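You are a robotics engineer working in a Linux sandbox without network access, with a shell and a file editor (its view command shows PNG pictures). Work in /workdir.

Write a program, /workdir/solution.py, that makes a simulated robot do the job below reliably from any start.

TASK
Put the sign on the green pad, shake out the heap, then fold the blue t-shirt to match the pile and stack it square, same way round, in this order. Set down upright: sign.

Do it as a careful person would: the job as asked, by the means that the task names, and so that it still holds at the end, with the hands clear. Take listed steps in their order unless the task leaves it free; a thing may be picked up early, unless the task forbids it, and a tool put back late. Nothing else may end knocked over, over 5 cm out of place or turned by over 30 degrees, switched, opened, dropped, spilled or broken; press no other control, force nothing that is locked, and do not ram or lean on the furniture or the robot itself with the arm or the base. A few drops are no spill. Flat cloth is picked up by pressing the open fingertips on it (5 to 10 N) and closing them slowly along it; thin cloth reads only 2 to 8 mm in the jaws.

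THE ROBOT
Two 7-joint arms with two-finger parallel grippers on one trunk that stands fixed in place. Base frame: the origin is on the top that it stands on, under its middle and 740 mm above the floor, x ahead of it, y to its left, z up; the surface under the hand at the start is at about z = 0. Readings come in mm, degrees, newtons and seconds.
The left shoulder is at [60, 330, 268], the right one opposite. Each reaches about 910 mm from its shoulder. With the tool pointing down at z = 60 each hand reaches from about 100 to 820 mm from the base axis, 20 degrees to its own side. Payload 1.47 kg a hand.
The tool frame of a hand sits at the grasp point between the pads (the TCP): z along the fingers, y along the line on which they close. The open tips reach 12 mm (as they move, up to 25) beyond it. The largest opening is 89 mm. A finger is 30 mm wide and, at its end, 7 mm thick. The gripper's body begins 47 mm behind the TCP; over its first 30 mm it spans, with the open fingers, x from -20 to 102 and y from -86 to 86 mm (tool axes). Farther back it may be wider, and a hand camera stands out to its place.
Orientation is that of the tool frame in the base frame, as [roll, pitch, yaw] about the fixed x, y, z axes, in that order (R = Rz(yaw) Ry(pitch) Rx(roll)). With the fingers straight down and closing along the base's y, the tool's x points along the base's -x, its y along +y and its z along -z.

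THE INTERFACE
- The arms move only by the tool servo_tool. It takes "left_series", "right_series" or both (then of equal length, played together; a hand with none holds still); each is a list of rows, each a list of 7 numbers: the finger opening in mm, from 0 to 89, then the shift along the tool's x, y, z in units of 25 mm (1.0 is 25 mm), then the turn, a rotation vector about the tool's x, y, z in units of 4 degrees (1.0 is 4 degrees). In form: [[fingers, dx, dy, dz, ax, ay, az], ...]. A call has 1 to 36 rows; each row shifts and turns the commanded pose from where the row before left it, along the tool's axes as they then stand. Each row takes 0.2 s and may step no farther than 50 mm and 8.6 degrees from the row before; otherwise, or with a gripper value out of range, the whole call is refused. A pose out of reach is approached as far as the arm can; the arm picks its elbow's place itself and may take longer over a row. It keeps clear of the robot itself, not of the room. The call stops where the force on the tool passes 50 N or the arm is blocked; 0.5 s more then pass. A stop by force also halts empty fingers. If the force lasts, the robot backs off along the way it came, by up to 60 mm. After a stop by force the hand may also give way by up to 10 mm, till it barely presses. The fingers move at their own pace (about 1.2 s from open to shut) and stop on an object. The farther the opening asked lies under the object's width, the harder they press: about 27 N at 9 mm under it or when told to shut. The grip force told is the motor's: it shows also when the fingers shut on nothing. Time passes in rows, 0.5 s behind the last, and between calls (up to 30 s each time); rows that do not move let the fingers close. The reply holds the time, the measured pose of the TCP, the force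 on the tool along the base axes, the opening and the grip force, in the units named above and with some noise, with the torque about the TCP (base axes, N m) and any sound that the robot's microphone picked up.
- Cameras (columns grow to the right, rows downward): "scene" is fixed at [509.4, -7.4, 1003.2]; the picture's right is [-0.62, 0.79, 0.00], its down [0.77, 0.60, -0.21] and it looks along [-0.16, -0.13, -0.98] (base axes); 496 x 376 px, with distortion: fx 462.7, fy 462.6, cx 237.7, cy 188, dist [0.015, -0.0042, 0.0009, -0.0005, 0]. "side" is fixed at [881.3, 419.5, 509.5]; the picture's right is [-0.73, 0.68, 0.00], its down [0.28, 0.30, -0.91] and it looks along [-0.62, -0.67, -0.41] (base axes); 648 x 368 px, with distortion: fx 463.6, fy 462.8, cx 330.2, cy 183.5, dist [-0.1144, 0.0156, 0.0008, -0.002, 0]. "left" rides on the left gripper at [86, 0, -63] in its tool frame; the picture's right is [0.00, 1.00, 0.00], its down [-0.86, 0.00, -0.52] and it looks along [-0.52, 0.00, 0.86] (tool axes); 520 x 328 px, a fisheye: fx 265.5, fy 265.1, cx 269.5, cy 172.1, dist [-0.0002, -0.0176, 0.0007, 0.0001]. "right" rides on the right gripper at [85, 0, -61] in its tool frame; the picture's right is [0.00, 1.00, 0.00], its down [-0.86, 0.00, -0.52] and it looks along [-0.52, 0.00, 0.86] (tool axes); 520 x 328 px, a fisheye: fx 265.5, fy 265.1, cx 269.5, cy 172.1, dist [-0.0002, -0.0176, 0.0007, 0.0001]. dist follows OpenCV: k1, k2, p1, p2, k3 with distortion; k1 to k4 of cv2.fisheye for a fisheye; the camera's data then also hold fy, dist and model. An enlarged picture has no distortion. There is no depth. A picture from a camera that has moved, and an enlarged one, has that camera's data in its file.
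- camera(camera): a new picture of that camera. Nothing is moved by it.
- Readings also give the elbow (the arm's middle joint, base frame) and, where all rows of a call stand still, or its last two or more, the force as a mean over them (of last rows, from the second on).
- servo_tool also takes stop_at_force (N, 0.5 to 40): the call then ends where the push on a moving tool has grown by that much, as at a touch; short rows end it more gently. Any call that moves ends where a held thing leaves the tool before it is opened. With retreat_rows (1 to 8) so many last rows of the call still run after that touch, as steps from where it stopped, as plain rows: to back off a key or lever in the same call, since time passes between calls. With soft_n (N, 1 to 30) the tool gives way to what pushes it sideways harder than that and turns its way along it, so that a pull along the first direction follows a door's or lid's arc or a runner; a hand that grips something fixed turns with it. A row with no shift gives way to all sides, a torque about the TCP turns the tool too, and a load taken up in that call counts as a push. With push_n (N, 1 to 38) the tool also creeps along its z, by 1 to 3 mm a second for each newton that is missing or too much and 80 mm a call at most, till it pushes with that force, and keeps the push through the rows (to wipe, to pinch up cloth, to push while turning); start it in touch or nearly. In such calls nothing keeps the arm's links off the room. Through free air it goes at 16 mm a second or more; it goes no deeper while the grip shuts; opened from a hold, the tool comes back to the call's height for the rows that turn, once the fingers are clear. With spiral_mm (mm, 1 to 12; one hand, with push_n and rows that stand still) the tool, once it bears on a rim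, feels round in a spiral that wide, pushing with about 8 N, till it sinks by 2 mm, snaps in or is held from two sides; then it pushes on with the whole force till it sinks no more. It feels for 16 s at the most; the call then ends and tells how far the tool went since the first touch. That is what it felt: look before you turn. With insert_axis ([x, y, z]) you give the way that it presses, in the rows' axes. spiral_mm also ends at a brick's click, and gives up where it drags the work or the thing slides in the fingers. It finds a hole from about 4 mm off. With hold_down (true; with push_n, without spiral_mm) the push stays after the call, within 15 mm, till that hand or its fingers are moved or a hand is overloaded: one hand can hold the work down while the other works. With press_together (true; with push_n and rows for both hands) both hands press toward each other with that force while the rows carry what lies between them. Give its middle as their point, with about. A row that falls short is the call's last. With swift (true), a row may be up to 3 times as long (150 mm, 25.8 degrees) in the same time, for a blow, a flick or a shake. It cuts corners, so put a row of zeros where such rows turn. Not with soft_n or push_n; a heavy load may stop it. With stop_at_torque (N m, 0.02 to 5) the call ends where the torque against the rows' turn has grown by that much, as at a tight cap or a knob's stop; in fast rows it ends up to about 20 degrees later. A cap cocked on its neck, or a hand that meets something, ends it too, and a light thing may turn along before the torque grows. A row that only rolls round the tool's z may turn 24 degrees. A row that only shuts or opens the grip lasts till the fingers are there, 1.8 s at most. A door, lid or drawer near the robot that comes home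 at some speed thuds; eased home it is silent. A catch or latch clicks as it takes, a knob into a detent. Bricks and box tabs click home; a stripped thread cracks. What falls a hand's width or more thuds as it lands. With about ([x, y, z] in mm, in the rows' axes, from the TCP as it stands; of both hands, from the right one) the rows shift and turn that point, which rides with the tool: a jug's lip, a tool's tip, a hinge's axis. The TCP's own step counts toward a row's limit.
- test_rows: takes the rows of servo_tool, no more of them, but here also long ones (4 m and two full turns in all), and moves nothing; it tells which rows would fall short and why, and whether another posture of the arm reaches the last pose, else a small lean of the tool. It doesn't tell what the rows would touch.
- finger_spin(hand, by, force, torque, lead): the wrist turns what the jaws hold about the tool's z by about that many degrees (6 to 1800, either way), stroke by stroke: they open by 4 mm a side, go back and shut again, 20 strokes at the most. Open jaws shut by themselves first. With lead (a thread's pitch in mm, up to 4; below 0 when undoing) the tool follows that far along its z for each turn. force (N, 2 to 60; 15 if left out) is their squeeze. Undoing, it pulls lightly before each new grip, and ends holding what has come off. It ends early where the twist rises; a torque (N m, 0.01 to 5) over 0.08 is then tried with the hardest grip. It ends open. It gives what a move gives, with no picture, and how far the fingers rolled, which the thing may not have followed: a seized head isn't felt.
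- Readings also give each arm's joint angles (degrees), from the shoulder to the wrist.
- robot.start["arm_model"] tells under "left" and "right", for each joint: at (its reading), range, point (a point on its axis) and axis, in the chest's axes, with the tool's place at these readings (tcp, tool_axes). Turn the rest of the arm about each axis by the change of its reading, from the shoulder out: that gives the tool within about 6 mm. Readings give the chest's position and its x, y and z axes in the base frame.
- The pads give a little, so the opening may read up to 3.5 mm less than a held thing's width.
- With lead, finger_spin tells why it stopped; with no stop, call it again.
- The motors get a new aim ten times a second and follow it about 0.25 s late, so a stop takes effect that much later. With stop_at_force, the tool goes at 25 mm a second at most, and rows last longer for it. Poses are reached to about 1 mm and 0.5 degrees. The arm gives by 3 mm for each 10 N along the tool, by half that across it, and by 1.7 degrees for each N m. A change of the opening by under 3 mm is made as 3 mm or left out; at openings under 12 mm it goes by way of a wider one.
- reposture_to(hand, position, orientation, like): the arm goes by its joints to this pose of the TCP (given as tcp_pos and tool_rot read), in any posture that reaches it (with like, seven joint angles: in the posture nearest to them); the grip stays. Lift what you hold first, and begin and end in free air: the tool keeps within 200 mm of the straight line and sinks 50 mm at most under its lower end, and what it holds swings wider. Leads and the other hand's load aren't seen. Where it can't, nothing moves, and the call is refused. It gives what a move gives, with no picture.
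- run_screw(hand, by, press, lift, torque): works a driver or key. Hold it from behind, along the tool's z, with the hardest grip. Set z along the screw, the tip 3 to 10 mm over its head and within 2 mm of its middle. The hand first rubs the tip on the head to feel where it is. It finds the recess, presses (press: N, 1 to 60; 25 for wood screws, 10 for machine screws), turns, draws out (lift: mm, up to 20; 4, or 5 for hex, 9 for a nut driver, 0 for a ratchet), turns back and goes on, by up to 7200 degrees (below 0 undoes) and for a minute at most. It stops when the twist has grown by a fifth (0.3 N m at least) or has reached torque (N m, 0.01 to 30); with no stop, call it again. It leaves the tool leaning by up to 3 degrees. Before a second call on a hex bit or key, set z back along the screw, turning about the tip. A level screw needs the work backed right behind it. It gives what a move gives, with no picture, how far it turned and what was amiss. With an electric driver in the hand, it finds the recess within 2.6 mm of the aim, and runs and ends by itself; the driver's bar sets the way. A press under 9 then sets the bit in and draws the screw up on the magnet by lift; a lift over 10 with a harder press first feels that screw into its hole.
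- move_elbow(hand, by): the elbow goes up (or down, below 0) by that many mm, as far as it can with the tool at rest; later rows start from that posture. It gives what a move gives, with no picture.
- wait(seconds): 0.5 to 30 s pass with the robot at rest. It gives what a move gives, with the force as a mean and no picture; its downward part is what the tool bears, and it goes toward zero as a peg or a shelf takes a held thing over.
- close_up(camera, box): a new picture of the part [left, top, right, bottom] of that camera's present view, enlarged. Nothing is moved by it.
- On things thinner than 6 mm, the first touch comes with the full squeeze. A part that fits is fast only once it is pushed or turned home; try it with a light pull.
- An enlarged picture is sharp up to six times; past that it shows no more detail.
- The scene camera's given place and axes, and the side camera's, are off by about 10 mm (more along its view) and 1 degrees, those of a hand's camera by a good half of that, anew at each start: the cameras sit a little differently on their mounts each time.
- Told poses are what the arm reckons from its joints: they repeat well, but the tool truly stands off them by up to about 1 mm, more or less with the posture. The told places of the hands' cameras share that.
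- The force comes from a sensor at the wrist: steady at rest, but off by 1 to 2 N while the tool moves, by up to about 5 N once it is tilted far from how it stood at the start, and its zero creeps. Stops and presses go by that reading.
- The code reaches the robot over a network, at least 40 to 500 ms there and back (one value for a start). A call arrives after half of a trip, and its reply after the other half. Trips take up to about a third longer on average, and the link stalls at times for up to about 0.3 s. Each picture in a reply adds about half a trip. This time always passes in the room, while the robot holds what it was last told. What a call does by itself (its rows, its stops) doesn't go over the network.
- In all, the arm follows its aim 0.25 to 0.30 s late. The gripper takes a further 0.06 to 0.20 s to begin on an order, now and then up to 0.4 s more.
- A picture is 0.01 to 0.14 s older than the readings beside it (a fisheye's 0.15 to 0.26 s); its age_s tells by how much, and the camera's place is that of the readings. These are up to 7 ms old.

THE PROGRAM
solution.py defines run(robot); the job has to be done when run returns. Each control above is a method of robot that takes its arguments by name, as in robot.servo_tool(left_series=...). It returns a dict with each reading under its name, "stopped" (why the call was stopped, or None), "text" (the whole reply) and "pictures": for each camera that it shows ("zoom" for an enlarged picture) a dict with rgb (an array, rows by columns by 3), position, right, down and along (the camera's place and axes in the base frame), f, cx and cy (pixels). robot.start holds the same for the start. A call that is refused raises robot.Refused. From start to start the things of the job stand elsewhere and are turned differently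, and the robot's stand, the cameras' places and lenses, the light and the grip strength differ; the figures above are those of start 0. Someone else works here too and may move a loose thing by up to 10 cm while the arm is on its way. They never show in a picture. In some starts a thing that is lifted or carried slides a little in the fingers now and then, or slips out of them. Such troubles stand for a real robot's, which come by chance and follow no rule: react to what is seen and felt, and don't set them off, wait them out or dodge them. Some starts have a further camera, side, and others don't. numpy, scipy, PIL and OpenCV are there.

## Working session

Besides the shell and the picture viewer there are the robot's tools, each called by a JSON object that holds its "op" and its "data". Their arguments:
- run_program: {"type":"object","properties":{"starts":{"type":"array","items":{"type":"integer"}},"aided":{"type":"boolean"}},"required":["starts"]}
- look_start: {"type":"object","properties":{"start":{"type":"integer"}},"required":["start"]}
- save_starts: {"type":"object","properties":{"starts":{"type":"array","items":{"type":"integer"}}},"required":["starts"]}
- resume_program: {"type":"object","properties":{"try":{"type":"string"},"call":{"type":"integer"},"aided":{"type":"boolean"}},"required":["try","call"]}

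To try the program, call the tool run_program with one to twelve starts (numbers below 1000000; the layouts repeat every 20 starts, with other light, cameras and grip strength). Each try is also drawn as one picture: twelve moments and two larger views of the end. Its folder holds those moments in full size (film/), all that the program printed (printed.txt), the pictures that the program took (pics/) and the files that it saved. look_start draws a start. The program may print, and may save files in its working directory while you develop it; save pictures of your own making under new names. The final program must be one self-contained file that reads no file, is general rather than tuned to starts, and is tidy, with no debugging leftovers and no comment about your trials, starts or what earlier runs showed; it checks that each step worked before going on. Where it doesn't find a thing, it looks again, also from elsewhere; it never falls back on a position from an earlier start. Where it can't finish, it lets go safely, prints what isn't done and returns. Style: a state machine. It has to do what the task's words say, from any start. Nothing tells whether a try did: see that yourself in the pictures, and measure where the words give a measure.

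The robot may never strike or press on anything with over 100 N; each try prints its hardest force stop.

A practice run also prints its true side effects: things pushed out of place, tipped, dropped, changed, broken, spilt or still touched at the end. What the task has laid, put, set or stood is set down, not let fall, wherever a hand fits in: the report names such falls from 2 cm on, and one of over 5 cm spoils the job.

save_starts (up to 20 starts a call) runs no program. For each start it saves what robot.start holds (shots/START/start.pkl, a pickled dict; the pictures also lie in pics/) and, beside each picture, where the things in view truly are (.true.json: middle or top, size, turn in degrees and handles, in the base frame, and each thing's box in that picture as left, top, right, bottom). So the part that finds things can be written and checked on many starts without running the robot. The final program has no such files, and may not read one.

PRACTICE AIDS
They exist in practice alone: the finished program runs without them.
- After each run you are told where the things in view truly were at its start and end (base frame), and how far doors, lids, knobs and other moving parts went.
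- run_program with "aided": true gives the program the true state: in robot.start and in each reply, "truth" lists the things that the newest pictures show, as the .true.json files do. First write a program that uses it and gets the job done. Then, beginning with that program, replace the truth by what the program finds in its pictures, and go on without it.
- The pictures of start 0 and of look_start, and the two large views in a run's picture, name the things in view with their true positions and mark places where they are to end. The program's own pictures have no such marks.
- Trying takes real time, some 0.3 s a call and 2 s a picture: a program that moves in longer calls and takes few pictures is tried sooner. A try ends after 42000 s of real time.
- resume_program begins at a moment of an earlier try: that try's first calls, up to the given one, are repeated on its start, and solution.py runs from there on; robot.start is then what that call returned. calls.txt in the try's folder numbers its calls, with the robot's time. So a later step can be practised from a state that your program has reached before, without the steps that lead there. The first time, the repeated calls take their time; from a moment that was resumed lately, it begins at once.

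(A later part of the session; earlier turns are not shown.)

```bash
cd /workdir; sed -n 1,420p src/job.py
```

```text
class Slipped(Exception):
    """A hand has lost the cloth, or was stopped while it carried it."""


def pair(middle, z, span, twists, direction=90.0, tilt=0.0):
    """Poses of both hands, a span apart; the left one lies in the given direction from the right one."""
    level_span, rise = span / 2 * toward(tilt)
    return {h: reach(h, middle + SIDE[h] * level_span * toward(direction), z - SIDE[h] * rise, twist)
            for h, twist in zip(HANDS, twists)}


def within_reach(hand, xy):
    return xy is not None and 178 < gap(xy, SHOULDER[hand]) < 720


def shake(poses):
    """Legs that jerk the hands down and up twice."""
    return [{"rows": 1}] + [{**{h: p - [0, 0, drop, 0, 0, 0] for h, p in poses.items()}, "step": 140}
                            for drop in (130, 0, 130, 0)] + [{"rows": 2}]


class Job:
    """Each state is a method that returns the next state."""

    def __init__(self, robot):
        self.arms = Arms(robot)
        self.eyes = Eyes(self.arms)
        self.visits = {}
        self.todo = ["put the sign on the pad", "shake out the heap", "fold the t-shirt", "stack it on the pile"]
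        self.pile = self.pad = self.sign = self.spot = None
        self.cloth = self.lie = None
        self.pile_top = 40.0
        self.far_edge = None
        self.rope_twist = -80.0

    # Finding things

    def survey(self):
        n = self.visits["survey"] - 1
        cameras = self.eyes.look_from({"left": reach("left", (340 + 50 * n, 200 - 70 * n), 560, 0, 25),
                                       "right": reach("right", (340 + 50 * n, -380 + 70 * n), 560, 0, 25)})
        if not self.find_pile(cameras):
            return self.survey
        spot = orange_spot(cameras[1], np.append(self.pile.centre, self.pile_top), 130)
        if spot is not None:
            shots = list(zip(HANDS, cameras))
            for views in CALIBRATION_VIEWS:
                poses = {h: self.eyes.aimed(h, spot + offset, twist, spot, aside)
                         for h, (offset, twist, aside) in zip(HANDS, views)}
                shots += zip(HANDS, self.eyes.look_from(poses))
            spot = self.eyes.calibrate(shots, spot)
            if spot is not None:
                self.spot, self.pile_top = spot[:2], spot[2]
        cameras = self.eyes.look_from({"left": self.eyes.over("left", (420, 200)),
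                                       "right": self.eyes.over("right", self.pile.place((40, 0)), 430)})
        if not self.find_pile(cameras[1:]):
            return self.survey
        table = blobs(morph(TopView(cameras, 0).bare, cv2.MORPH_OPEN, 10), 0)[0]
        self.far_edge = np.percentile([GRID[table[:, k], k, 0].max() for k in np.flatnonzero(table.sum(0) > 200)], 20)
        say("far edge", self.far_edge)  # dev
        return self.fetch_sign

    def find_pile(self, cameras):
        """The green pad, and the pile: the blue rectangle next to it."""
        pads = [Box.around(m) for m in blobs(TopView(cameras, PAD_TOP).green, 2500)]
        piles = [(Box.around(m), m) for m in blobs(morph(TopView(cameras, self.pile_top - 6).blue, cv2.MORPH_OPEN, 12), 6e4)]
        pairs = [(gap(pad.centre, pile.centre), pad, pile, mask) for pad in pads for pile, mask in piles
                 if pad.size[0] < 200 and area(mask) > 0.8 * pile.size.prod()]
        if not pairs:
            return False
        _, self.pad, self.pile, mask = min(pairs, key=lambda pair: pair[0])
        say("pad", self.pad.centre.round(), self.pad.size.round(), round(self.pad.heading, 1), "pile", self.pile.centre.round(), self.pile.size.round(), round(self.pile.heading, 1))  # dev
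        return True

    def look_at_pile(self):
        return self.find_pile(self.eyes.look_from({"right": self.eyes.over("right", self.pile.place((90, 20)), 430)}))

    def find_sign(self, cameras, base=0.0):
        """The sign's footprint: where it shows both at the level of its foot and at that of its top."""
        low, high = (morph(TopView(cameras, base + z).red, cv2.MORPH_CLOSE, 6) for z in (2, SIGN_SIZE[2] - 2))
        masks = blobs(ndimage.binary_fill_holes(low) & ndimage.binary_fill_holes(high), 600)
        boxes = [box for box in map(Box.around, masks) if box.size[0] < 130]
        say("sign", [(b.centre.round(), b.size.round(), round(b.heading, 1)) for b in boxes])  # dev
        return min(boxes, key=lambda box: np.abs(box.size - SIGN_SIZE[:2]).sum(), default=None)

    # The sign

    def fetch_sign(self):
        arms, n = self.arms, self.visits["fetch_sign"] - 1
        if self.sign is None:
            self.sign = self.find_sign(self.eyes.look_from({"right": self.eyes.over("right", (520, -180 + 120 * wrap(n, 3)))}))
            if self.sign is None:
                return self.fetch_sign
        twist = 80 + wrap(self.sign.heading - 80, 180)
        before, self.sign = self.sign, self.find_sign(self.hover(self.sign.centre, twist))
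        if self.sign is None or gap(self.sign.centre, before.centre) > 25:
            return self.fetch_sign
        twist += wrap(self.sign.heading - twist, 180)
        arms.go({"right": reach("right", self.sign.centre, 52, twist), "step": 50}, {"rows": 1})
        if arms.go({"right": reach("right", self.sign.centre, GRASP_HEIGHT, twist)}, step=6, stop_at_force=6):
            arms.go({"grip": {"right": SIGN_SIZE[1] - 7}})
            if self.holds_sign():
                return self.place_sign
        return self.leave_sign(70)

    def hover(self, xy, twist):
        self.arms.go({"right": reach("right", xy, 160, twist), "grip": {"right": 70}, "step": 110}, {"rows": 3})
        return [self.eyes.look("right")]

    def holds_sign(self):
        return self.arms.last["right_grasp_force"] > 5 and abs(self.arms.width("right") - SIGN_SIZE[1] + 1) < 5

    def place_sign(self):
        """Carries the sign low, clear of the pile, and lowers it till the pad bears it."""
        arms = self.arms
        away = toward(self.pad.heading + 90)
        away *= np.sign(away @ (self.pad.centre - self.pile.centre))
        goal, now = self.pad.centre + 6 * away, arms.aim["right"]
        twist, z = now[3] + wrap(self.pad.heading - now[3], 180), GRASP_HEIGHT + PAD_TOP + 19
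        lane = self.pad.place((np.clip(self.pad.local(now)[0], -130, 130), 0)) + 20 * away
        if arms.go({"right": arms.at_height("right", z), "step": 10}, {"right": reach("right", lane, z, twist)},
                   {"right": reach("right", goal + 14 * away, z, twist)}, {"right": reach("right", goal, z, twist)},
                   step=25) and self.holds_sign():
            arms.go({"right": arms.at_height("right", z - 26)}, step=2, stop_at_force=2.5)
        return self.leave_sign(SIGN_SIZE[1] + 9)

    def leave_sign(self, opening):
        arms = self.arms
        arms.go({"grip": {"right": opening}, "rows": 4}, {"right": arms.at_height("right", 75), "step": 25})
        return self.check_sign

    def check_sign(self):
        now = self.arms.aim["right"]
        cameras = self.hover(now, now[3])
        self.look_at_pile()
        self.sign = self.find_sign(cameras, PAD_TOP * (gap(now, self.pad.centre) < 60))
        if self.sign is None or (np.abs(self.pad.local(self.sign.centre)) > self.pad.size / 2 - [48, 11]).any():
            return self.fetch_sign
        if abs(self.sign.size[1] - SIGN_SIZE[1]) < 8:
            self.todo.remove("put the sign on the pad")
        return self.study

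    # Handling cloth

    def holds(self, *hands):
        return all(self.arms.grip[h] == 0 and self.arms.width(h) > 1 for h in hands)

    def pinch(self, grabs, jaw=50.0, surface=0.0, clear=100.0, push=6, closing=(1, 1, 0.5, 0)):
        """Presses the open fingertips on the cloth and shuts them along it; a grab is a place and a twist."""
        arms = self.arms
        low = {h: reach(h, xy, surface + 4, twist, limits=(100, 635)) for h, (xy, twist) in grabs.items()}
        high = {h: reach(h, p, surface + clear, p[3]) for h, p in low.items()}
        arms.go({**high, "grip": dict.fromkeys(low, jaw), "step": 100}, {"rows": 1}, {**low, "step": 40})
        if any(gap(arms.aim[h], p) > 10 or arms.aim[h][2] > p[2] + 40 for h, p in low.items()):
            return False
        if not arms.go(*[{"grip": dict.fromkeys(low, jaw * share)} for share in closing], push_n=push):
            arms.go({"grip": dict.fromkeys(low, 0)})
        return self.holds(*low)

    def let_go(self, *hands, opening=36, sweep=None):
        """Opens and rises; a sweep, which is a change of pose, first lays the pinched-up edge flat."""
        arms = self.arms
        legs = [] if sweep is None else [{**{h: arms.aim[h] + sweep * share for h in hands}, "step": 22}
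                                         for share in ([0.1, 0.1, 1, 0, 0.3, 0.3], 1)]
        ends = legs[-1] if legs else arms.aim
        arms.go({"grip": dict.fromkeys(hands, opening), "rows": 3}, *legs,
                {h: reach(h, ends[h], ends[h][2] + 90, ends[h][3]) for h in hands})

    def carry(self, *legs, **options):
        held = [h for h in HANDS if self.holds(h)]
        if not (self.arms.go(*legs, **options) or "stop_at_force" in options) or not self.holds(*held):
            raise Slipped

    def span(self):
        return np.linalg.norm(self.arms.aim["left"][:3] - self.arms.aim["right"][:3])

    def stretch(self, most):
        """Draws the hands apart till the cloth between them is taut; returns their distance."""
        aim = self.arms.aim
        apart = np.append(unit(aim["left"][:3] - aim["right"][:3]) * most / 2, [0, 0, 0])
        self.carry({h: aim[h] + SIDE[h] * apart for h in HANDS}, step=4.5, stop_at_force=3)
        say("span", round(self.span()))  # dev
        return self.span() - 4

    def find_cloth(self, cameras, z):
        view = TopView(cameras, z)
        on_table = GRID[..., 0] < self.far_edge
        view.bare &= on_table
        masks = blobs(view.blue & on_table & ~self.pile.region(25), 5000)
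        self.view = view  # dev
        return Cloth(view, masks[0]) if masks else None

    def look_down(self, places, z):
        cameras = self.eyes.look_from({h: self.eyes.over(h, xy, z) for h, xy in places.items()})
        for h in places:
            self.arms.unwind(h)
        return cameras

    def see_cloth(self, places=None, z=520.0, possible=lambda lie: True):
        """Looks down on the given places and fits the flat t-shirt's outline to the cloth."""
        places = places or {"left": (400, 260), "right": (400, -40)}
        self.cloth = self.find_cloth(self.look_down(places, z), 4)
        self.lie = self.cloth and Lie.find(self.cloth, possible)
        picture(self, self.view)  # dev
        return self.cloth

    def see_packet(self, direction=90.0):
        self.cloth = self.find_cloth(self.look_down({"left": (340, 260), "right": (340, -40)}, 520), 10)
        packet = self.cloth and Packet(self.cloth, direction)
        self.lie = None; picture(self, self.view)  # dev
        say("packet", packet.centre.round(), packet.size.round(), round(packet.heading, 1), round(packet.excess))  # dev
        return packet

    def on_shoulder(self, lateral):
        """A place just inside the shoulder's edge as it really lies, that far from the t-shirt's middle."""
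        lie = self.lie.at_shoulders()
        up = toward(lie.turn + 90)
        edge = self.cloth.edge(lie.place((lateral, np.interp(abs(lateral), *SHOULDER_LINE.T))), up, 70)
        return None if edge is None else edge - 24 * up

    def hem_corner(self, side):
        points = GRID[self.cloth.mask]
        return points[np.argmax(points @ toward(self.lie.turn - 90 + 45 * side))]

    def on_hem(self, side, distance):
        """A place just inside the hem, that far from one of its corners."""
        up = toward(self.lie.turn + 90)
        edge = self.cloth.edge(self.hem_corner(side) - side * distance * toward(self.lie.turn), -up, 70)
        return None if edge is None else edge + 18 * up

    def line_grabs(self, **places):
        """Grabs at the ends of a line along the t-shirt, with the fingers shutting across it."""
        if not all(within_reach(h, xy) for h, xy in places.items()):
            return None
        return {h: (xy, twist_for(h, xy, self.lie.turn) if h == "right" else self.lie.turn - 90) for h, xy in places.items()}

    # Shaking out

    def study(self):
        """Looks at the loose t-shirt and chooses the next step."""
        if not self.see_cloth():
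            return self.study
        lie = self.lie
        if lie and lie.score > 600:
            if abs(lie.turn) < 20 and lie.shows((0, 0), 130) > 0.6 and lie.covered(130, -45, -560) > 0.97:
                return self.turn_over if lie.face_up else self.take_side
            if -20 < lie.turn < 75 and lie.shows((-SEAM, -60), 70) > 0.6:
                return self.take_side
        return self.take_tip

    def take_tip(self):
        """Takes the wearer's left sleeve by its end, or else what sticks out most, with the left hand."""
        if self.visits["take_tip"] > 1: flag(self)  # dev
        lie, tips = self.lie, self.cloth.tips()
        if lie and lie.score > 600:
            ends = [SLEEVE_END * [side, 1] for side in ((1, -1) if lie.face_up else (-1, 1))]
            tips = [self.cloth.corner(lie.place(end), unit(lie.place(end) - lie.place(SPOT)))
                    for end in ends if lie.shows(end, 60) > 0.7] + tips
        xy, inward = next((tip for tip in tips if within_reach("left", tip[0])), tips[0])
        out = radial("left", xy)
        twist = out + wrap(heading(inward) - out)
        twist, self.rope_twist = (twist, -80) if abs(twist - out) < 132 else (out + wrap(twist - out, 180), 100)
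        say("tip", xy.round(), round(heading(inward)), "twist", round(twist), self.rope_twist)  # dev
        self.arms.go({"right": pose((300, -420), 420, -20), "step": 110})
        if self.pinch({"left": (xy, twist)}, clear=180):
            return self.draw_out
        self.let_go("left")
        return self.study

    def draw_out(self):
        """Lets the t-shirt hang from one hand, shakes it and draws it out on the table like a rope."""
        arms = self.arms
        hand = "left" if self.holds("left") else "right"
        other, side = OTHER[hand], SIDE[hand]
        twist = self.rope_twist if hand == "left" else np.clip(arms.aim[hand][3], -100, 100)
        top = {hand: reach(hand, (LANE, 60 * side), 1020, twist - 50 * side)}
        self.carry({hand: arms.at_height(hand, max(arms.aim[hand][2], 250)), "step": 80},
                   {**top, other: pose((330, -400 * side), 420, -10 * side), "step": 100}, *shake(top))
        first, last = (-180, 460) if hand == "left" else (300, -220)
        self.carry({hand: reach(hand, (LANE, first), 800, twist - 50 * side)},
                   {hand: reach(hand, (LANE, first + 50 * side), 690, twist - 50 * side)},
                   {hand: reach(hand, (LANE, last), 350, twist)}, step=80)
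        return self.take_end

    def take_end(self):
        """The free hand takes the end that hung lowest: the corner across from the one that is held."""
        holder = "left" if self.holds("left") else "right"
        hand, held = OTHER[holder], self.arms.aim[holder]
        if not self.see_cloth({hand: (LANE, held[1] - SIDE[holder] * 440)}, 440):
            return self.draw_out
        xy, inward = self.cloth.grab(max(self.cloth.outline,
                                         key=lambda p: gap(p, held) * (SIDE[holder] * (held[1] - p[1]) > 0)))
        say("end", xy.round(), round(heading(inward)))  # dev
        if self.pinch({hand: (xy, twist_for(hand, xy, heading(inward)))}):
            return self.spread
        self.let_go(hand)
        return self.take_end

    def spread(self):
        """Shakes the t-shirt between both hands, first aslant so that no sleeve stays draped over it,
        and lays it away from the robot."""
        arms = self.arms
        twists, span = [arms.aim[h][3] for h in HANDS], self.span() + 50
        aslant = pair(vec(430, 110), 650, span, twists, tilt=60)
        aslant["left"][4:] += 45 * toward(-80)
        self.carry({h: arms.at_height(h, max(arms.aim[h][2], 250)) for h in HANDS}, aslant,
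                   *shake({"right": aslant["right"]}), pair(vec(450, 110), 680, span + 10, twists), step=110)
        span = self.stretch(170)
        if span < 690 and self.visits["spread"] % 2:
            flag(self)  # dev
            self.let_go("right")
            return self.draw_out
        y, far = span / 2 - 255, self.far_edge - 40
        self.carry(*shake(pair(vec(450, 110), 680, span, twists)),
                   pair(vec(205, y), 540, span - 10, twists), pair(vec(200, y), 480, span - 10, twists),
                   pair(vec(300, y), 405, span - 10, twists), pair(vec(far - 5, y), 120, span - 25, twists),
                   {**pair(vec(far, y), 25, span - 35, twists), "step": 45}, step=70)
        self.let_go("left")
        return self.take_shoulder

    def take_shoulder(self):
        """The left hand takes the shoulder on the side whose hem corner the right hand holds."""
        held = self.arms.aim["right"]
        lie = self.see_cloth({"left": (330, 130)}, 480, lambda lie: gap(lie.place(HEM_CORNER * [-1, 1]), held) < 220) and self.lie
        grabs = lie and lie.score > 600 and lie.shows((-SEAM, -60), 70) > 0.6 and self.line_grabs(left=self.on_shoulder(-SEAM))
        if not grabs:
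            self.let_go("right")
            return self.study
        if self.pinch(grabs):
            return self.lay_flat
        self.let_go("left")
        return self.take_shoulder

    def take_side(self):
        """Takes a shoulder and the hem corner below it. The near pair keeps the same face up, the far pair turns it."""
        lie = self.lie
        for side in (1, -1) if lie.turn < 20 and not lie.face_up else (-1, 1):
            grabs = self.line_grabs(left=self.on_shoulder(side * SEAM))
            corner = self.hem_corner(side)
            xy, inward = self.cloth.grab(corner)
            if grabs and within_reach("right", xy) and gap(corner, lie.place(HEM_CORNER * [side, 1])) < 140:
                if self.pinch({**grabs, "right": (xy, twist_for("right", xy, heading(inward)))}):
                    return self.lay_flat
                self.let_go(*HANDS)
                return self.study
        return self.take_tip

    def lay_flat(self):
        """Shakes the t-shirt by one side and draws it over the table's far edge toward the robot."""
        arms = self.arms
        twists = (-90, np.clip(arms.aim["right"][3] - self.lie.turn, -60, 90))

        def at(x, y, z, span, tilt=7):
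            return pair(vec(x, y), z, span, twists, 88.5, tilt)
        self.carry({h: arms.at_height(h, 200) for h in HANDS}, at(480, 70, 680, self.span() + 30), step=90)
        span = self.stretch(110)
        x, y = self.far_edge + 55, self.pile.centre[1] + self.pile.size[1] / 2 + 65 + span / 2
        self.carry(*shake(at(480, 70, 680, span)), at(x, y, 610, span), at(x, y, 130, span),
                   {**at(x - 175, y, 70, span, 0), "step": 50}, {**at(215, y, 20, span - 5, 0), "step": 50}, step=80)
        self.let_go(*HANDS)
        return self.study

    def recover(self):
        """After a slip: one hand starts again with what it still holds."""
        flag(self)  # dev
        arms = self.arms
        held = [h for h in HANDS if self.holds(h)]
        self.let_go(*[h for h in HANDS if h not in held[:1]])
        return self.draw_out if held else self.study

    # Folding

    def turn_over(self):
        """Lifts the far fold line and lays the t-shirt face down with that side folded over."""
        if self.visits["turn_over"] == 1:  # dev
            self.todo.remove("shake out the heap")
        grabs = self.line_grabs(left=self.on_shoulder(V["line"][0]), right=self.on_hem(1, V["line"][1]))
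        say("grabs", grabs and {h: (g[0].round(), self.lie.local(g[0]).round(), round(g[1])) for h, g in grabs.items()})  # dev
        if grabs is None:
            return self.take_side
        if not self.pinch(grabs, 40):
            self.let_go(*HANDS)
            return self.study
        aim, span = self.arms.aim, self.span()
        start, twists = (aim["left"][:2] + aim["right"][:2]) / 2, [aim[h][3] - self.lie.turn for h in HANDS]
        far, y = self.far_edge + 55, self.pile.centre[1] + self.pile.size[1] / 2 + 65 + span / 2

        def at(x, z, extra=25):
            return pair(vec(x, y), z, span + extra, twists)
        self.carry(pair(start - [10, 0], 70, span + 10, twists), at(start[0] - 20, 330), at(560, 640), *shake(at(560, 640)),
                   at(far, 580), at(far, 140), {**at(far - 175, 80), "step": 50}, {**at(300, 40), "step": 50},
                   {**at(self.far_edge - 450, 16, 8), "step": 35}, step=80)
        self.let_go(*HANDS)
        return self.fold_side

    def near_crease(self):
        """The folded edge that faces the robot: its distance from the t-shirt's middle at the shoulder and at the hem."""
        lie = self.lie
        edges = [self.cloth.edge(lie.place((-HALF_WIDTH, y)), -toward(lie.turn), 100) for y in np.linspace(-90, -630, 13)]
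        edges = np.array([lie.local(edge) for edge in edges if edge is not None])
        say("near", edges[:, 0].round().tolist())  # dev
        return np.polyval(np.polyfit(edges[:, 1], -edges[:, 0], 1), [-60, -LENGTH]) if len(edges) > 10 else None

    def fold_side(self):
        """Takes the far sleeve and hem corner and folds that side over."""
        self.see_cloth({"left": (380, 260), "right": (380, -40)}, possible=lambda lie: abs(lie.turn) < 25)
        lie, near = self.lie, self.near_crease()
        far = V["width"] - near
        far[0] = np.clip(far[0], HALF_WIDTH - 10, HALF_WIDTH + 12)
        ends = lie.place(np.column_stack([far, [-60, -LENGTH]]))
        turn = heading(ends[0] - ends[1]) - 90
        across = toward(turn)
        lateral = min(310, lie.local((self.far_edge - 32, lie.place(SLEEVE_END)[1]))[0])
        corner = self.cloth.edge(self.hem_corner(1) + 20 * toward(turn + 90), across)
        places = {"left": self.on_shoulder(lateral), "right": None if corner is None else corner - V["inset"] * across}
        say("grabs", {h: (g.round(), lie.local(g).round()) for h, g in places.items()}, near.round(), far.round())  # dev
        twists = {"left": turn - 90, "right": turn + 90}
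        if not self.pinch({h: (places[h], twists[h]) for h in HANDS}, 40):
            self.let_go(*HANDS)
```

```bash
cd /workdir; sed -n 420,570p src/job.py; cat src/dev.py; cat e6.py; cat mk.sh; cat e6m.py; cat e7.py
```

```text
            self.let_go(*HANDS)
            return self.fold_side
        start = {h: self.arms.aim[h][:2] for h in HANDS}
        gathered, height = dict(zip(HANDS, V["take"])), dict(zip(HANDS, V["h0"]))

        def at(h, angle):
            c, s = toward(angle)
            flap = (start[h] - ends[0]) @ across
            arm = flap - gathered[h] * angle / 180
            return reach(h, start[h] + (arm * c - flap) * across, height[h] * (angle / 180) + 4 + 0.8 * arm * s, twists[h])
        self.carry(*[{h: at(h, angle) for h in HANDS} for angle in range(30, 181, 30)], step=35)
        self.let_go(*HANDS, sweep=vec(*(-V["sweep0"] * across), -6, 0, 0, 0))
        return self.pull_strip

    def corner_grabs(self, strip, below, end, far_hand, inside):
        """Places at both corners of one end of the strip (end 1 is that of the collar), a little inside its edge."""
        along, places = end * toward(strip.heading), {}
        for h in HANDS:
            outward = toward(strip.heading - 90) * (1 if h == far_hand else -1)
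            side = self.cloth.edge(strip.below_collar(below) + 130 * outward, outward)
            edge = None if side is None else self.cloth.edge(side - V["corner"] * outward + 35 * along, along)
            if edge is None:
                return None
            places[h] = edge - inside * along
        say("corners", [strip.local(p).round().tolist() for p in places.values()])  # dev
        return places

    def between_hands(self):
        return (self.arms.aim["left"][:2] + self.arms.aim["right"][:2]) / 2

    def pull_strip(self):
        """Draws the hem onto the pile, which brings the shoulders within reach of both hands."""
        strip = self.see_packet()
        up, twists = toward(strip.heading), [strip.heading - 90 + twist for twist in (-10, 0)]
        places = self.corner_grabs(strip, strip.size[0] - 35, -1, "left", 12)
        if not self.pinch({h: (places[h], twist) for h, twist in zip(HANDS, twists)}, 40, 4):
            self.let_go(*HANDS)
            return self.pull_strip
        start, span, top = self.between_hands(), self.span(), self.pile_top + 9
        pull = strip.below_collar(0)[1] - V["collar"]

        def at(share, z):
            return pair(start + share * vec(V["skew"], -pull), z, span + 4, twists, strip.heading - 90)
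        self.carry(at(0, 60), at(0.15, top + 60), at(0.8, top + 60), at(0.9, top + V["h1"]), step=35)
        peek(self)  # dev
        self.let_go(*HANDS, sweep=vec(*(-V["sweep1"] * up), 0, 0, 0, 0))
        return self.fold_collar

    def fold_collar(self):
        """Lifts the shoulders, which draws the hem back off the pile, and folds the collar half over the hem half."""
        strip, jaw = self.see_packet(), V["jaw2"]
        up, twists = toward(strip.heading), [strip.heading - 90 + twist for twist in (0, 10)]
        places = self.corner_grabs(strip, 70, 1, "right", jaw / 2 - 4)
        if not self.pinch({h: (places[h], twist) for h, twist in zip(HANDS, twists)}, jaw, 4, push=7,
                          closing=(1, 1, 1, 0.66, 0.33, 0)):
            self.let_go(*HANDS, opening=jaw)
            return self.fold_collar
        start, span = self.between_hands(), self.span()
        held = strip.size[0] / 2 - strip.local(start)[0] + jaw / 2
        flap = V["length"] - held - V["allow"]
        farthest = (V["lift"][0] - start[1]) / up[1]

        def at(along, z):
            return pair(start + along * up, z, span + 4, twists, strip.heading + 90)
        self.carry(at(10, 80), at(farthest, V["lift"][1]), {"rows": 1}, step=40)
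        peek(self)  # dev
        self.carry(at(farthest - 35, flap + 45), {"rows": 2})
        cloth = self.find_cloth([self.eyes.look(h) for h in HANDS], 6)
        hem = [cloth.edge(start + (farthest - 365) * up + aside * toward(strip.heading + 90), -up, 110) for aside in range(-90, 91, 30)]
        self.cloth = cloth; picture(self, self.view); say("held", round(held), "hem", [None if p is None else p.round().tolist() for p in hem])  # dev
        hem = np.median([(p - start) @ up for p in hem if p is not None] or [farthest - 365])
        crease = hem + LENGTH - 11 - V["length"]
        peek(self)  # dev
        path = [at(crease - flap * c, V["h2"] + flap * s) for c, s in ((-0.1, 0.95), (0.35, 0.72), (0.72, 0.38), (0.93, 0.12), (1, 0))]
        self.carry(*path[:2], step=V["pace"])  # dev
        peek(self)  # dev
        self.carry(*path[2:], step=V["pace"])
        peek(self)  # dev
        self.let_go(*HANDS, opening=V["open2"], sweep=vec(*(-V["sweep2"] * up), V["h3"] - V["h2"], 0, *(-V["lean2"] * up)))
        return self.stack

    def stack(self):
        """Takes the packet by both side edges, turns it and lays it on the pile, the fold first."""
        arms, packet = self.arms, self.see_packet(-90.0)
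        peek(self)  # dev
        self.look_at_pile()
        jaw, depth, up = V["jaw"], V["depth"], toward(packet.heading)
        outward = {h: SIDE[h] * toward(packet.heading - 90) for h in HANDS}
        edges = {h: self.cloth.edge(packet.below_collar(depth) + packet.size[1] / 2 * outward[h], outward[h]) for h in HANDS}
        say("edges", [packet.local(e).round().tolist() for e in edges.values()])  # dev
        twists = [packet.heading + twist for twist in V["twists"]]
        if not self.pinch({h: (edges[h] - (jaw / 2 - 3) * outward[h], twist) for h, twist in zip(HANDS, twists)},
                          jaw, 6, push=8, closing=(1, 1, 1, 0.66, 0.66, 0.33, 0.33, 0)):
            self.let_go(*HANDS, opening=jaw)
            return self.stack
        pile, top, start, span = self.pile, self.pile_top + 9, self.between_hands(), self.span() + V["taut"]
        turn, hanging = wrap(pile.heading + 180 - packet.heading), packet.size[0] - depth
        aside = packet.local(start)[1]

        def at(middle, z, share, inward=0.0, pitch=0.0):
            direction = packet.heading - 90 + share * turn
            return {h: leaning(h, middle + SIDE[h] * span / 2 * toward(direction), z, twist + share * turn,
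                               pitch * toward(direction + 90) - SIDE[h] * inward * toward(direction))
                    for h, twist in zip(HANDS, twists)}

        def over_pile(along, z, inward, pitch=0.0):
            return at(pile.place((along, -aside)), top + z, 1, inward, pitch)
        self.carry(at(start, 70, 0), at(start - 90 * up, top + hanging + 60, 0, 10), {"rows": 1}, step=40)
        peek(self)  # dev
        far = packet.size[0] / 2
        self.carry(at(pile.place((0, 190)), top + hanging + 70, 0.6, 20), over_pile(far - 70, hanging + 60, V["in1"]),
                   {**over_pile(far - V["touch"], hanging + 25, V["in1"]), "step": 20}, {"rows": 2})
        peek(self)  # dev
        end = far - hanging
        self.carry(over_pile(far - V["touch"], hanging - 20, V["in1"]), over_pile(end + 70, 85, V["lean"], V["pitch"]),
                   {**over_pile(end - V["pull"], 45, V["lean"], V["pitch"]), "step": 22}, step=35)
        peek(self)  # dev
        self.carry(over_pile(end, V["height"], V["lean"], V["pitch"] / 2), step=12)
        peek(self)  # dev
        out = {h: vec(*(SIDE[h] * V["out"] * toward(pile.heading + 90)), V["rise"], 0, 0, 0) for h in HANDS}
        arms.go({"grip": dict.fromkeys(HANDS, V["open"]), "rows": 3}, {**{h: arms.aim[h] + out[h] for h in HANDS}, "step": 12},
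                {h: arms.aim[h] + out[h] * 1.3 + [0, 0, 80, 0, 0, 0] for h in HANDS})
        return self.check_stack

    def check_stack(self):
        self.arms.go({"left": reach("left", (330, -100), 300, -120), "step": 100})
        cameras = self.eyes.look_from({"left": pose((330, 200), 400, -20), "right": self.eyes.over("right", self.pile.place((-20, 0)), 500)})[1:]
        view = TopView(cameras, self.pile_top + 18)
        packet = Packet(Cloth(view, blobs(morph(view.blue, cv2.MORPH_OPEN, 8), 6e4)[0]), self.pile.heading + 180)
        say("stack", self.pile.local(packet.centre).round(), packet.size.round(), round(wrap(packet.heading - self.pile.heading - 180), 1), round(packet.excess))  # dev
        peek(self)  # dev
        self.eyes.look_from({"right": self.eyes.aimed("right", np.append(self.pile.place((0, 300)), 150), 0, np.append(self.pile.centre, 60), (0, -0.3))})  # dev
        self.eyes.look_from({"right": self.eyes.over("right", self.pile.place((150, 0)), 330)})  # dev
        return None


LANE = 420.0
SEAM = 198.0
HALF_WIDTH = 143.0
GRASP_HEIGHT = 15.0
CALIBRATION_VIEWS = (
    (((-100, 430, 330), 20, (0.5, -0.1)), ((-20, 0, 440), 50, (0.4, -0.1))),
    (((-40, 450, 470), -20, (0.7, -0.2)), ((-100, -170, 240), 20, (-0.5, -0.2))),
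    (((-40, 430, 400), -45, (0.0, 0.0)), ((-20, 0, 160), 0, (0.0, -0.2))),
    (((40, 340, 240), -60, (0.5, -0.2)), ((-30, -40, 260), -55, (-0.4, 0.0))),
    (((20, 420, 270), -115, (-0.4, -0.1)), ((0, 20, 330), -100, (0.5, -0.2))),
)

import pickle, os, sys, re, json, time
T0 = time.time()
START = int(re.search(r"start(\d+)", os.getcwd()).group(1)) if "start" in os.getcwd() else 0
MOCK = os.getcwd().startswith("/tmp")
class Rec:
    """records every call for development"""
    def __init__(self, robot, limit=1e9):
        self._r = robot; self.start = robot.start; self.Refused = robot.Refused; self.log = []; self.limit = limit; self.full = False
        self._save("start", {}, robot.start)
    def _save(self, name, kw, r):
        self.log.append((name, kw, {k: ({c: {a: b for a, b in p.items() if a != "rgb"} for c, p in v.items()} if k == "pictures" else v) for k, v in r.items()}, time.time() - T0))
        pickle.dump(self.log, open("rec.pkl", "wb"))
        for c, p in r.get("pictures", {}).items():
            os.makedirs("raw", exist_ok=True)
            pickle.dump(p, open(f"raw/{len(self.log)-1:03d}_{c}.pkl", "wb"))
        for t in r.get("truth", None) or []:
            if name == "camera" and t.get("name", "").startswith("blue"):
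                say(f"   #{len(self.log)-1} truth", np.array(t["own_corners"]).astype(int).tolist(), "neck", np.array(t["neck"]).astype(int).tolist(), "top", t["top_z"], "open", t["lies_open"])
                if self.full: say("     ", {k: v for k, v in t.items() if k not in ("own_corners", "neck", "box")})
    def __getattr__(self, name):
        if name.startswith("__"): raise AttributeError(name)
        def f(**kw):
            if time.time() - T0 > self.limit or os.path.exists("/workdir/STOP") or (not MOCK and len(os.listdir("/workdir/flags")) >= BATCH): raise TimeoutError
            r = getattr(self._r, name)(**kw); self._save(name, kw, r); return r
        return f
LOGF = open("log.txt", "w")
def say(*x):
    print(*x, file=LOGF, flush=True)
def log(a, tag, hands=HANDS):
    r = a.last
    say(f" #{len(a.robot.log)-1} {sys._getframe(2).f_code.co_name} real {time.time()-T0:.0f} t={r.get('time')}", (r.get('stopped') or '')[:70], *[l[:230] for l in r["text"].split("\n") if "reach" in l or "sound" in l],
        *[f"| {h[0]} {a.measured(h, a.aim[h][3]).round().astype(int).tolist()} F{r.get(h+'_force')} w{r.get(h+'_gripper_width')}" for h in hands])
def keep(job, name):
    os.makedirs("states", exist_ok=True)
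    d = {k: v for k, v in job.__dict__.items() if k not in ("arms", "eyes", "cameras", "view")}
    plain = lambda v: ("Box", v.centre, v.size, v.heading) if isinstance(v, Box) else v
    pickle.dump(dict(job={k: plain(v) for k, v in d.items() if not isinstance(v, (Lie, Cloth)) and not callable(v)}, aim=job.arms.aim, grip=job.arms.grip, fix=job.eyes.fix, table=job.eyes.table, mount=job.eyes.mount),
                open(f"states/{len(job.arms.robot.log)-1:03d}_{name}.pkl", "wb"))
def restore(robot, path):
    s = pickle.load(open(path, "rb"))
    job = Job.__new__(Job); job.arms = Arms(robot); job.eyes = Eyes.__new__(Eyes); job.eyes.arms = job.arms
    job.__dict__.update({k: Box(*v[1:]) if isinstance(v, tuple) and v and isinstance(v[0], str) and v[0] == "Box" else v for k, v in s["job"].items()})
    job.cloth = job.lie = None
    job.arms.aim, job.arms.grip = s["aim"], s["grip"]
    job.eyes.fix, job.eyes.table, job.eyes.mount = s["fix"], s["table"], s["mount"]
    return job
def drive(job, state, stop=()):
    while state and state.__name__ not in stop:
        name = state.__name__
        job.visits[name] = job.visits.get(name, 0) + 1
        say("==", name, job.visits[name]); keep(job, name)
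        job.arms.robot.full = name == "check_stack"
        if job.visits[name] > 7: break
        try: state = state()
        except Slipped: say("SLIPPED"); state = job.recover
def guarded(f):
    def run(robot):
        try: f(robot)
        except TimeoutError: say("TIMEOUT"); print("timeout")
        except Exception as e:
            import traceback; say(traceback.format_exc()); print("EXC", repr(e)[:100])
            if MOCK: raise
        flag(None)
    return run
BATCH = 6
def flag(job):
    if not MOCK: open(f"/workdir/flags/{START}", "w").close()
def peek(job):
    r = job.arms.robot
    try: r.camera(camera="side")
    except r.Refused: r.camera(camera="scene")
def picture(job, view):
    n = len(job.arms.robot.log) - 1; c, l = job.cloth, job.lie
    if c: say(f"   #{n} cloth area {area(c.mask):.0f} ink {area(c.ink):.0f}", *([f"lie {l.origin.round()} turn {wrap(l.turn):.1f} score {l.score:.0f} stray {l.stray:.0f} up {l.face_up} neck {l.shows((0, 0), 130):.2f} hem {l.shows((0, -LENGTH), 200):.2f} seam {l.shows((-198, -60), 70):.2f} cov {l.covered(130, -45, -620):.3f}"] if l else []))
    u, w, br = np.moveaxis(view.tone + vec(-.6, -.19, 5.0), -1, 0); r = br - (u + w) / 3
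    im = np.ascontiguousarray(np.clip(np.exp(np.stack([r + u, r + w, r], -1)) - 4, 0, 255).astype(np.uint8))
    P = lambda p: tuple(np.rint(cell(p)[::-1]).astype(int).tolist())
    if c:
        for p, f in zip(c.outline, c.free): cv2.circle(im, P(p), 0, (255, 255, 255) if f else (255, 0, 255), -1)
    if l:
        for p, m in zip(l.place(MODEL), l.met): cv2.circle(im, P(p), 1, (0, 255, 0) if m else (0, 0, 255), -1)
    os.makedirs("seen", exist_ok=True); cv2.imwrite(f"seen/{n:03d}.png", im[40:380, 210:660][::-1, ::-1])
V = dict(line=(150, 94), width=284, inset=20, take=(70, 27), h0=(19, 17), sweep0=55, corner=20, collar=262, skew=20, h1=28, sweep1=30,
         jaw2=48, length=364, allow=18, lift=(300, 400), h2=26, pace=35, open2=40, sweep2=90, h3=16, lean2=15,
         jaw=56, depth=100, twists=(180, 180), taut=0, in1=25, touch=15, lean=22, pitch=0, pull=5, height=16, open=36, out=45, rise=0)
V.update({4: dict(),
          8: dict(h0=(17, 11), sweep2=65, h3=20, lean2=0, lean=40, height=18, pitch=20),
          12: dict(h0=(22, 20), take=(70, 32), pace=45, sweep2=100, h3=12, jaw=64, depth=106, lean=10, height=14, open=44),
          7: dict(jaw2=56, h3=22, lean2=30, lean=55, height=20, open=26, rise=4, pitch=15, in1=45),
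          16: dict(take=(70, 22), lift=(325, 410), sweep2=80, open2=24, h3=14, pitch=25, out=35, taut=6, twists=(0, 180)),
          11: dict(jaw2=44, sweep2=90, h3=18, lean2=0, lean=30, height=12, out=55, in1=35, touch=25)}.get(START, {}))
@guarded
def run(robot):
    robot = Rec(robot, 9000)
    job = Job(robot); say(V)
    drive(job, job.survey)
#!/bin/bash
cd /workdir; rm -f flags/*; cat src/base.py src/see.py src/job.py src/dev.py "$@" > solution.py; python3 -m py_compile solution.py
_LEGS = []
_go = Arms.go
def _go2(self, *legs, **o):
    _LEGS.append((len(self.robot.log), sys._getframe(1).f_code.co_name + "/" + sys._getframe(2).f_code.co_name, legs, dict(o))); pickle.dump(_LEGS, open("/workdir/v/legs.pkl", "wb"))
    return _go(self, *legs, **o)
Arms.go = _go2
V = {}
@guarded
def run(robot):
    robot = Rec(robot, 700)
    job = Job(robot); a = job.arms
    job.pile = None
    a.go({"left": reach("left", (340, 200), 450, 0, 10), "right": reach("right", (340, -380), 450, 0, 10), "step": 100})
    for n, nm, legs, o in pickle.load(open(f"/workdir/v/legs{START}.pkl", "rb")):
        if n < 63 or n > 115 or "push_n" in o: continue
        o.pop("stop_at_force", None)
        for leg in legs:
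            hs = [h for h in HANDS if h in leg]
            if not hs: continue
            true = leg
            leg = {k: (v.copy() if k in HANDS else v) for k, v in leg.items()}
            near = any(gap(leg[h], (380, 30)) < 240 or gap(leg[h], (520, -170)) < 170 for h in hs) or n < 80
            for h in hs:
                leg[h][2] = max(leg[h][2], 175 if near else 60)
            a.go(leg, **o)
            if n >= 78:
                say("      n", n, nm.split("/")[1], {h: true[h].round().astype(int).tolist() for h in hs}, [np.round(a.last[h + "_joint angles"]).astype(int).tolist() for h in HANDS])
                if any(leg[h][2] != true[h][2] for h in hs):
                    t = a.tracks([true], 45)
                    say("      TEST", robot.test_rows(**{h + "_series": a.rows(h, x) for h, x in t.items()})["text"][:260].replace("\n", " "))
        if 'look_from' in nm and len(legs[0]) == 3:
            for h in HANDS: a.unwind(h)
        if n in (80, 88, 96, 98, 105, 109, 113): peek(job)
```

```bash
cd /workdir; ls; ls runs | tail -30; nproc; free -g
```

```text
__pycache__
e1.py
e2.py
e3.py
e4.py
e5.py
e6.py
e6m.py
e7.py
flags
load.txt
mk.sh
mock.py
mont.py
pics
runs
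shots
solution.py
src
start0
t1.py
t2.py
t3.py
t4.py
t5.py
t6.py
t7.py
t8.py
tools.py
v
wall.txt
016_start16
016_start4
016_start7
016_start8
017_start11
017_start12
017_start16
017_start4
017_start7
017_start8
018_start11
018_start16
018_start4
019_start11
019_start12
019_start16
019_start4
019_start7
019_start8
020_start16
020_start4
020_start7
021_start4
021_start8
022_start11
022_start12
022_start16
022_start4
022_start7
022_start8
2
               total        used        free      shared  buff/cache   available
Mem:               3           0           3           0           0           3
Swap:              0           0           0
```

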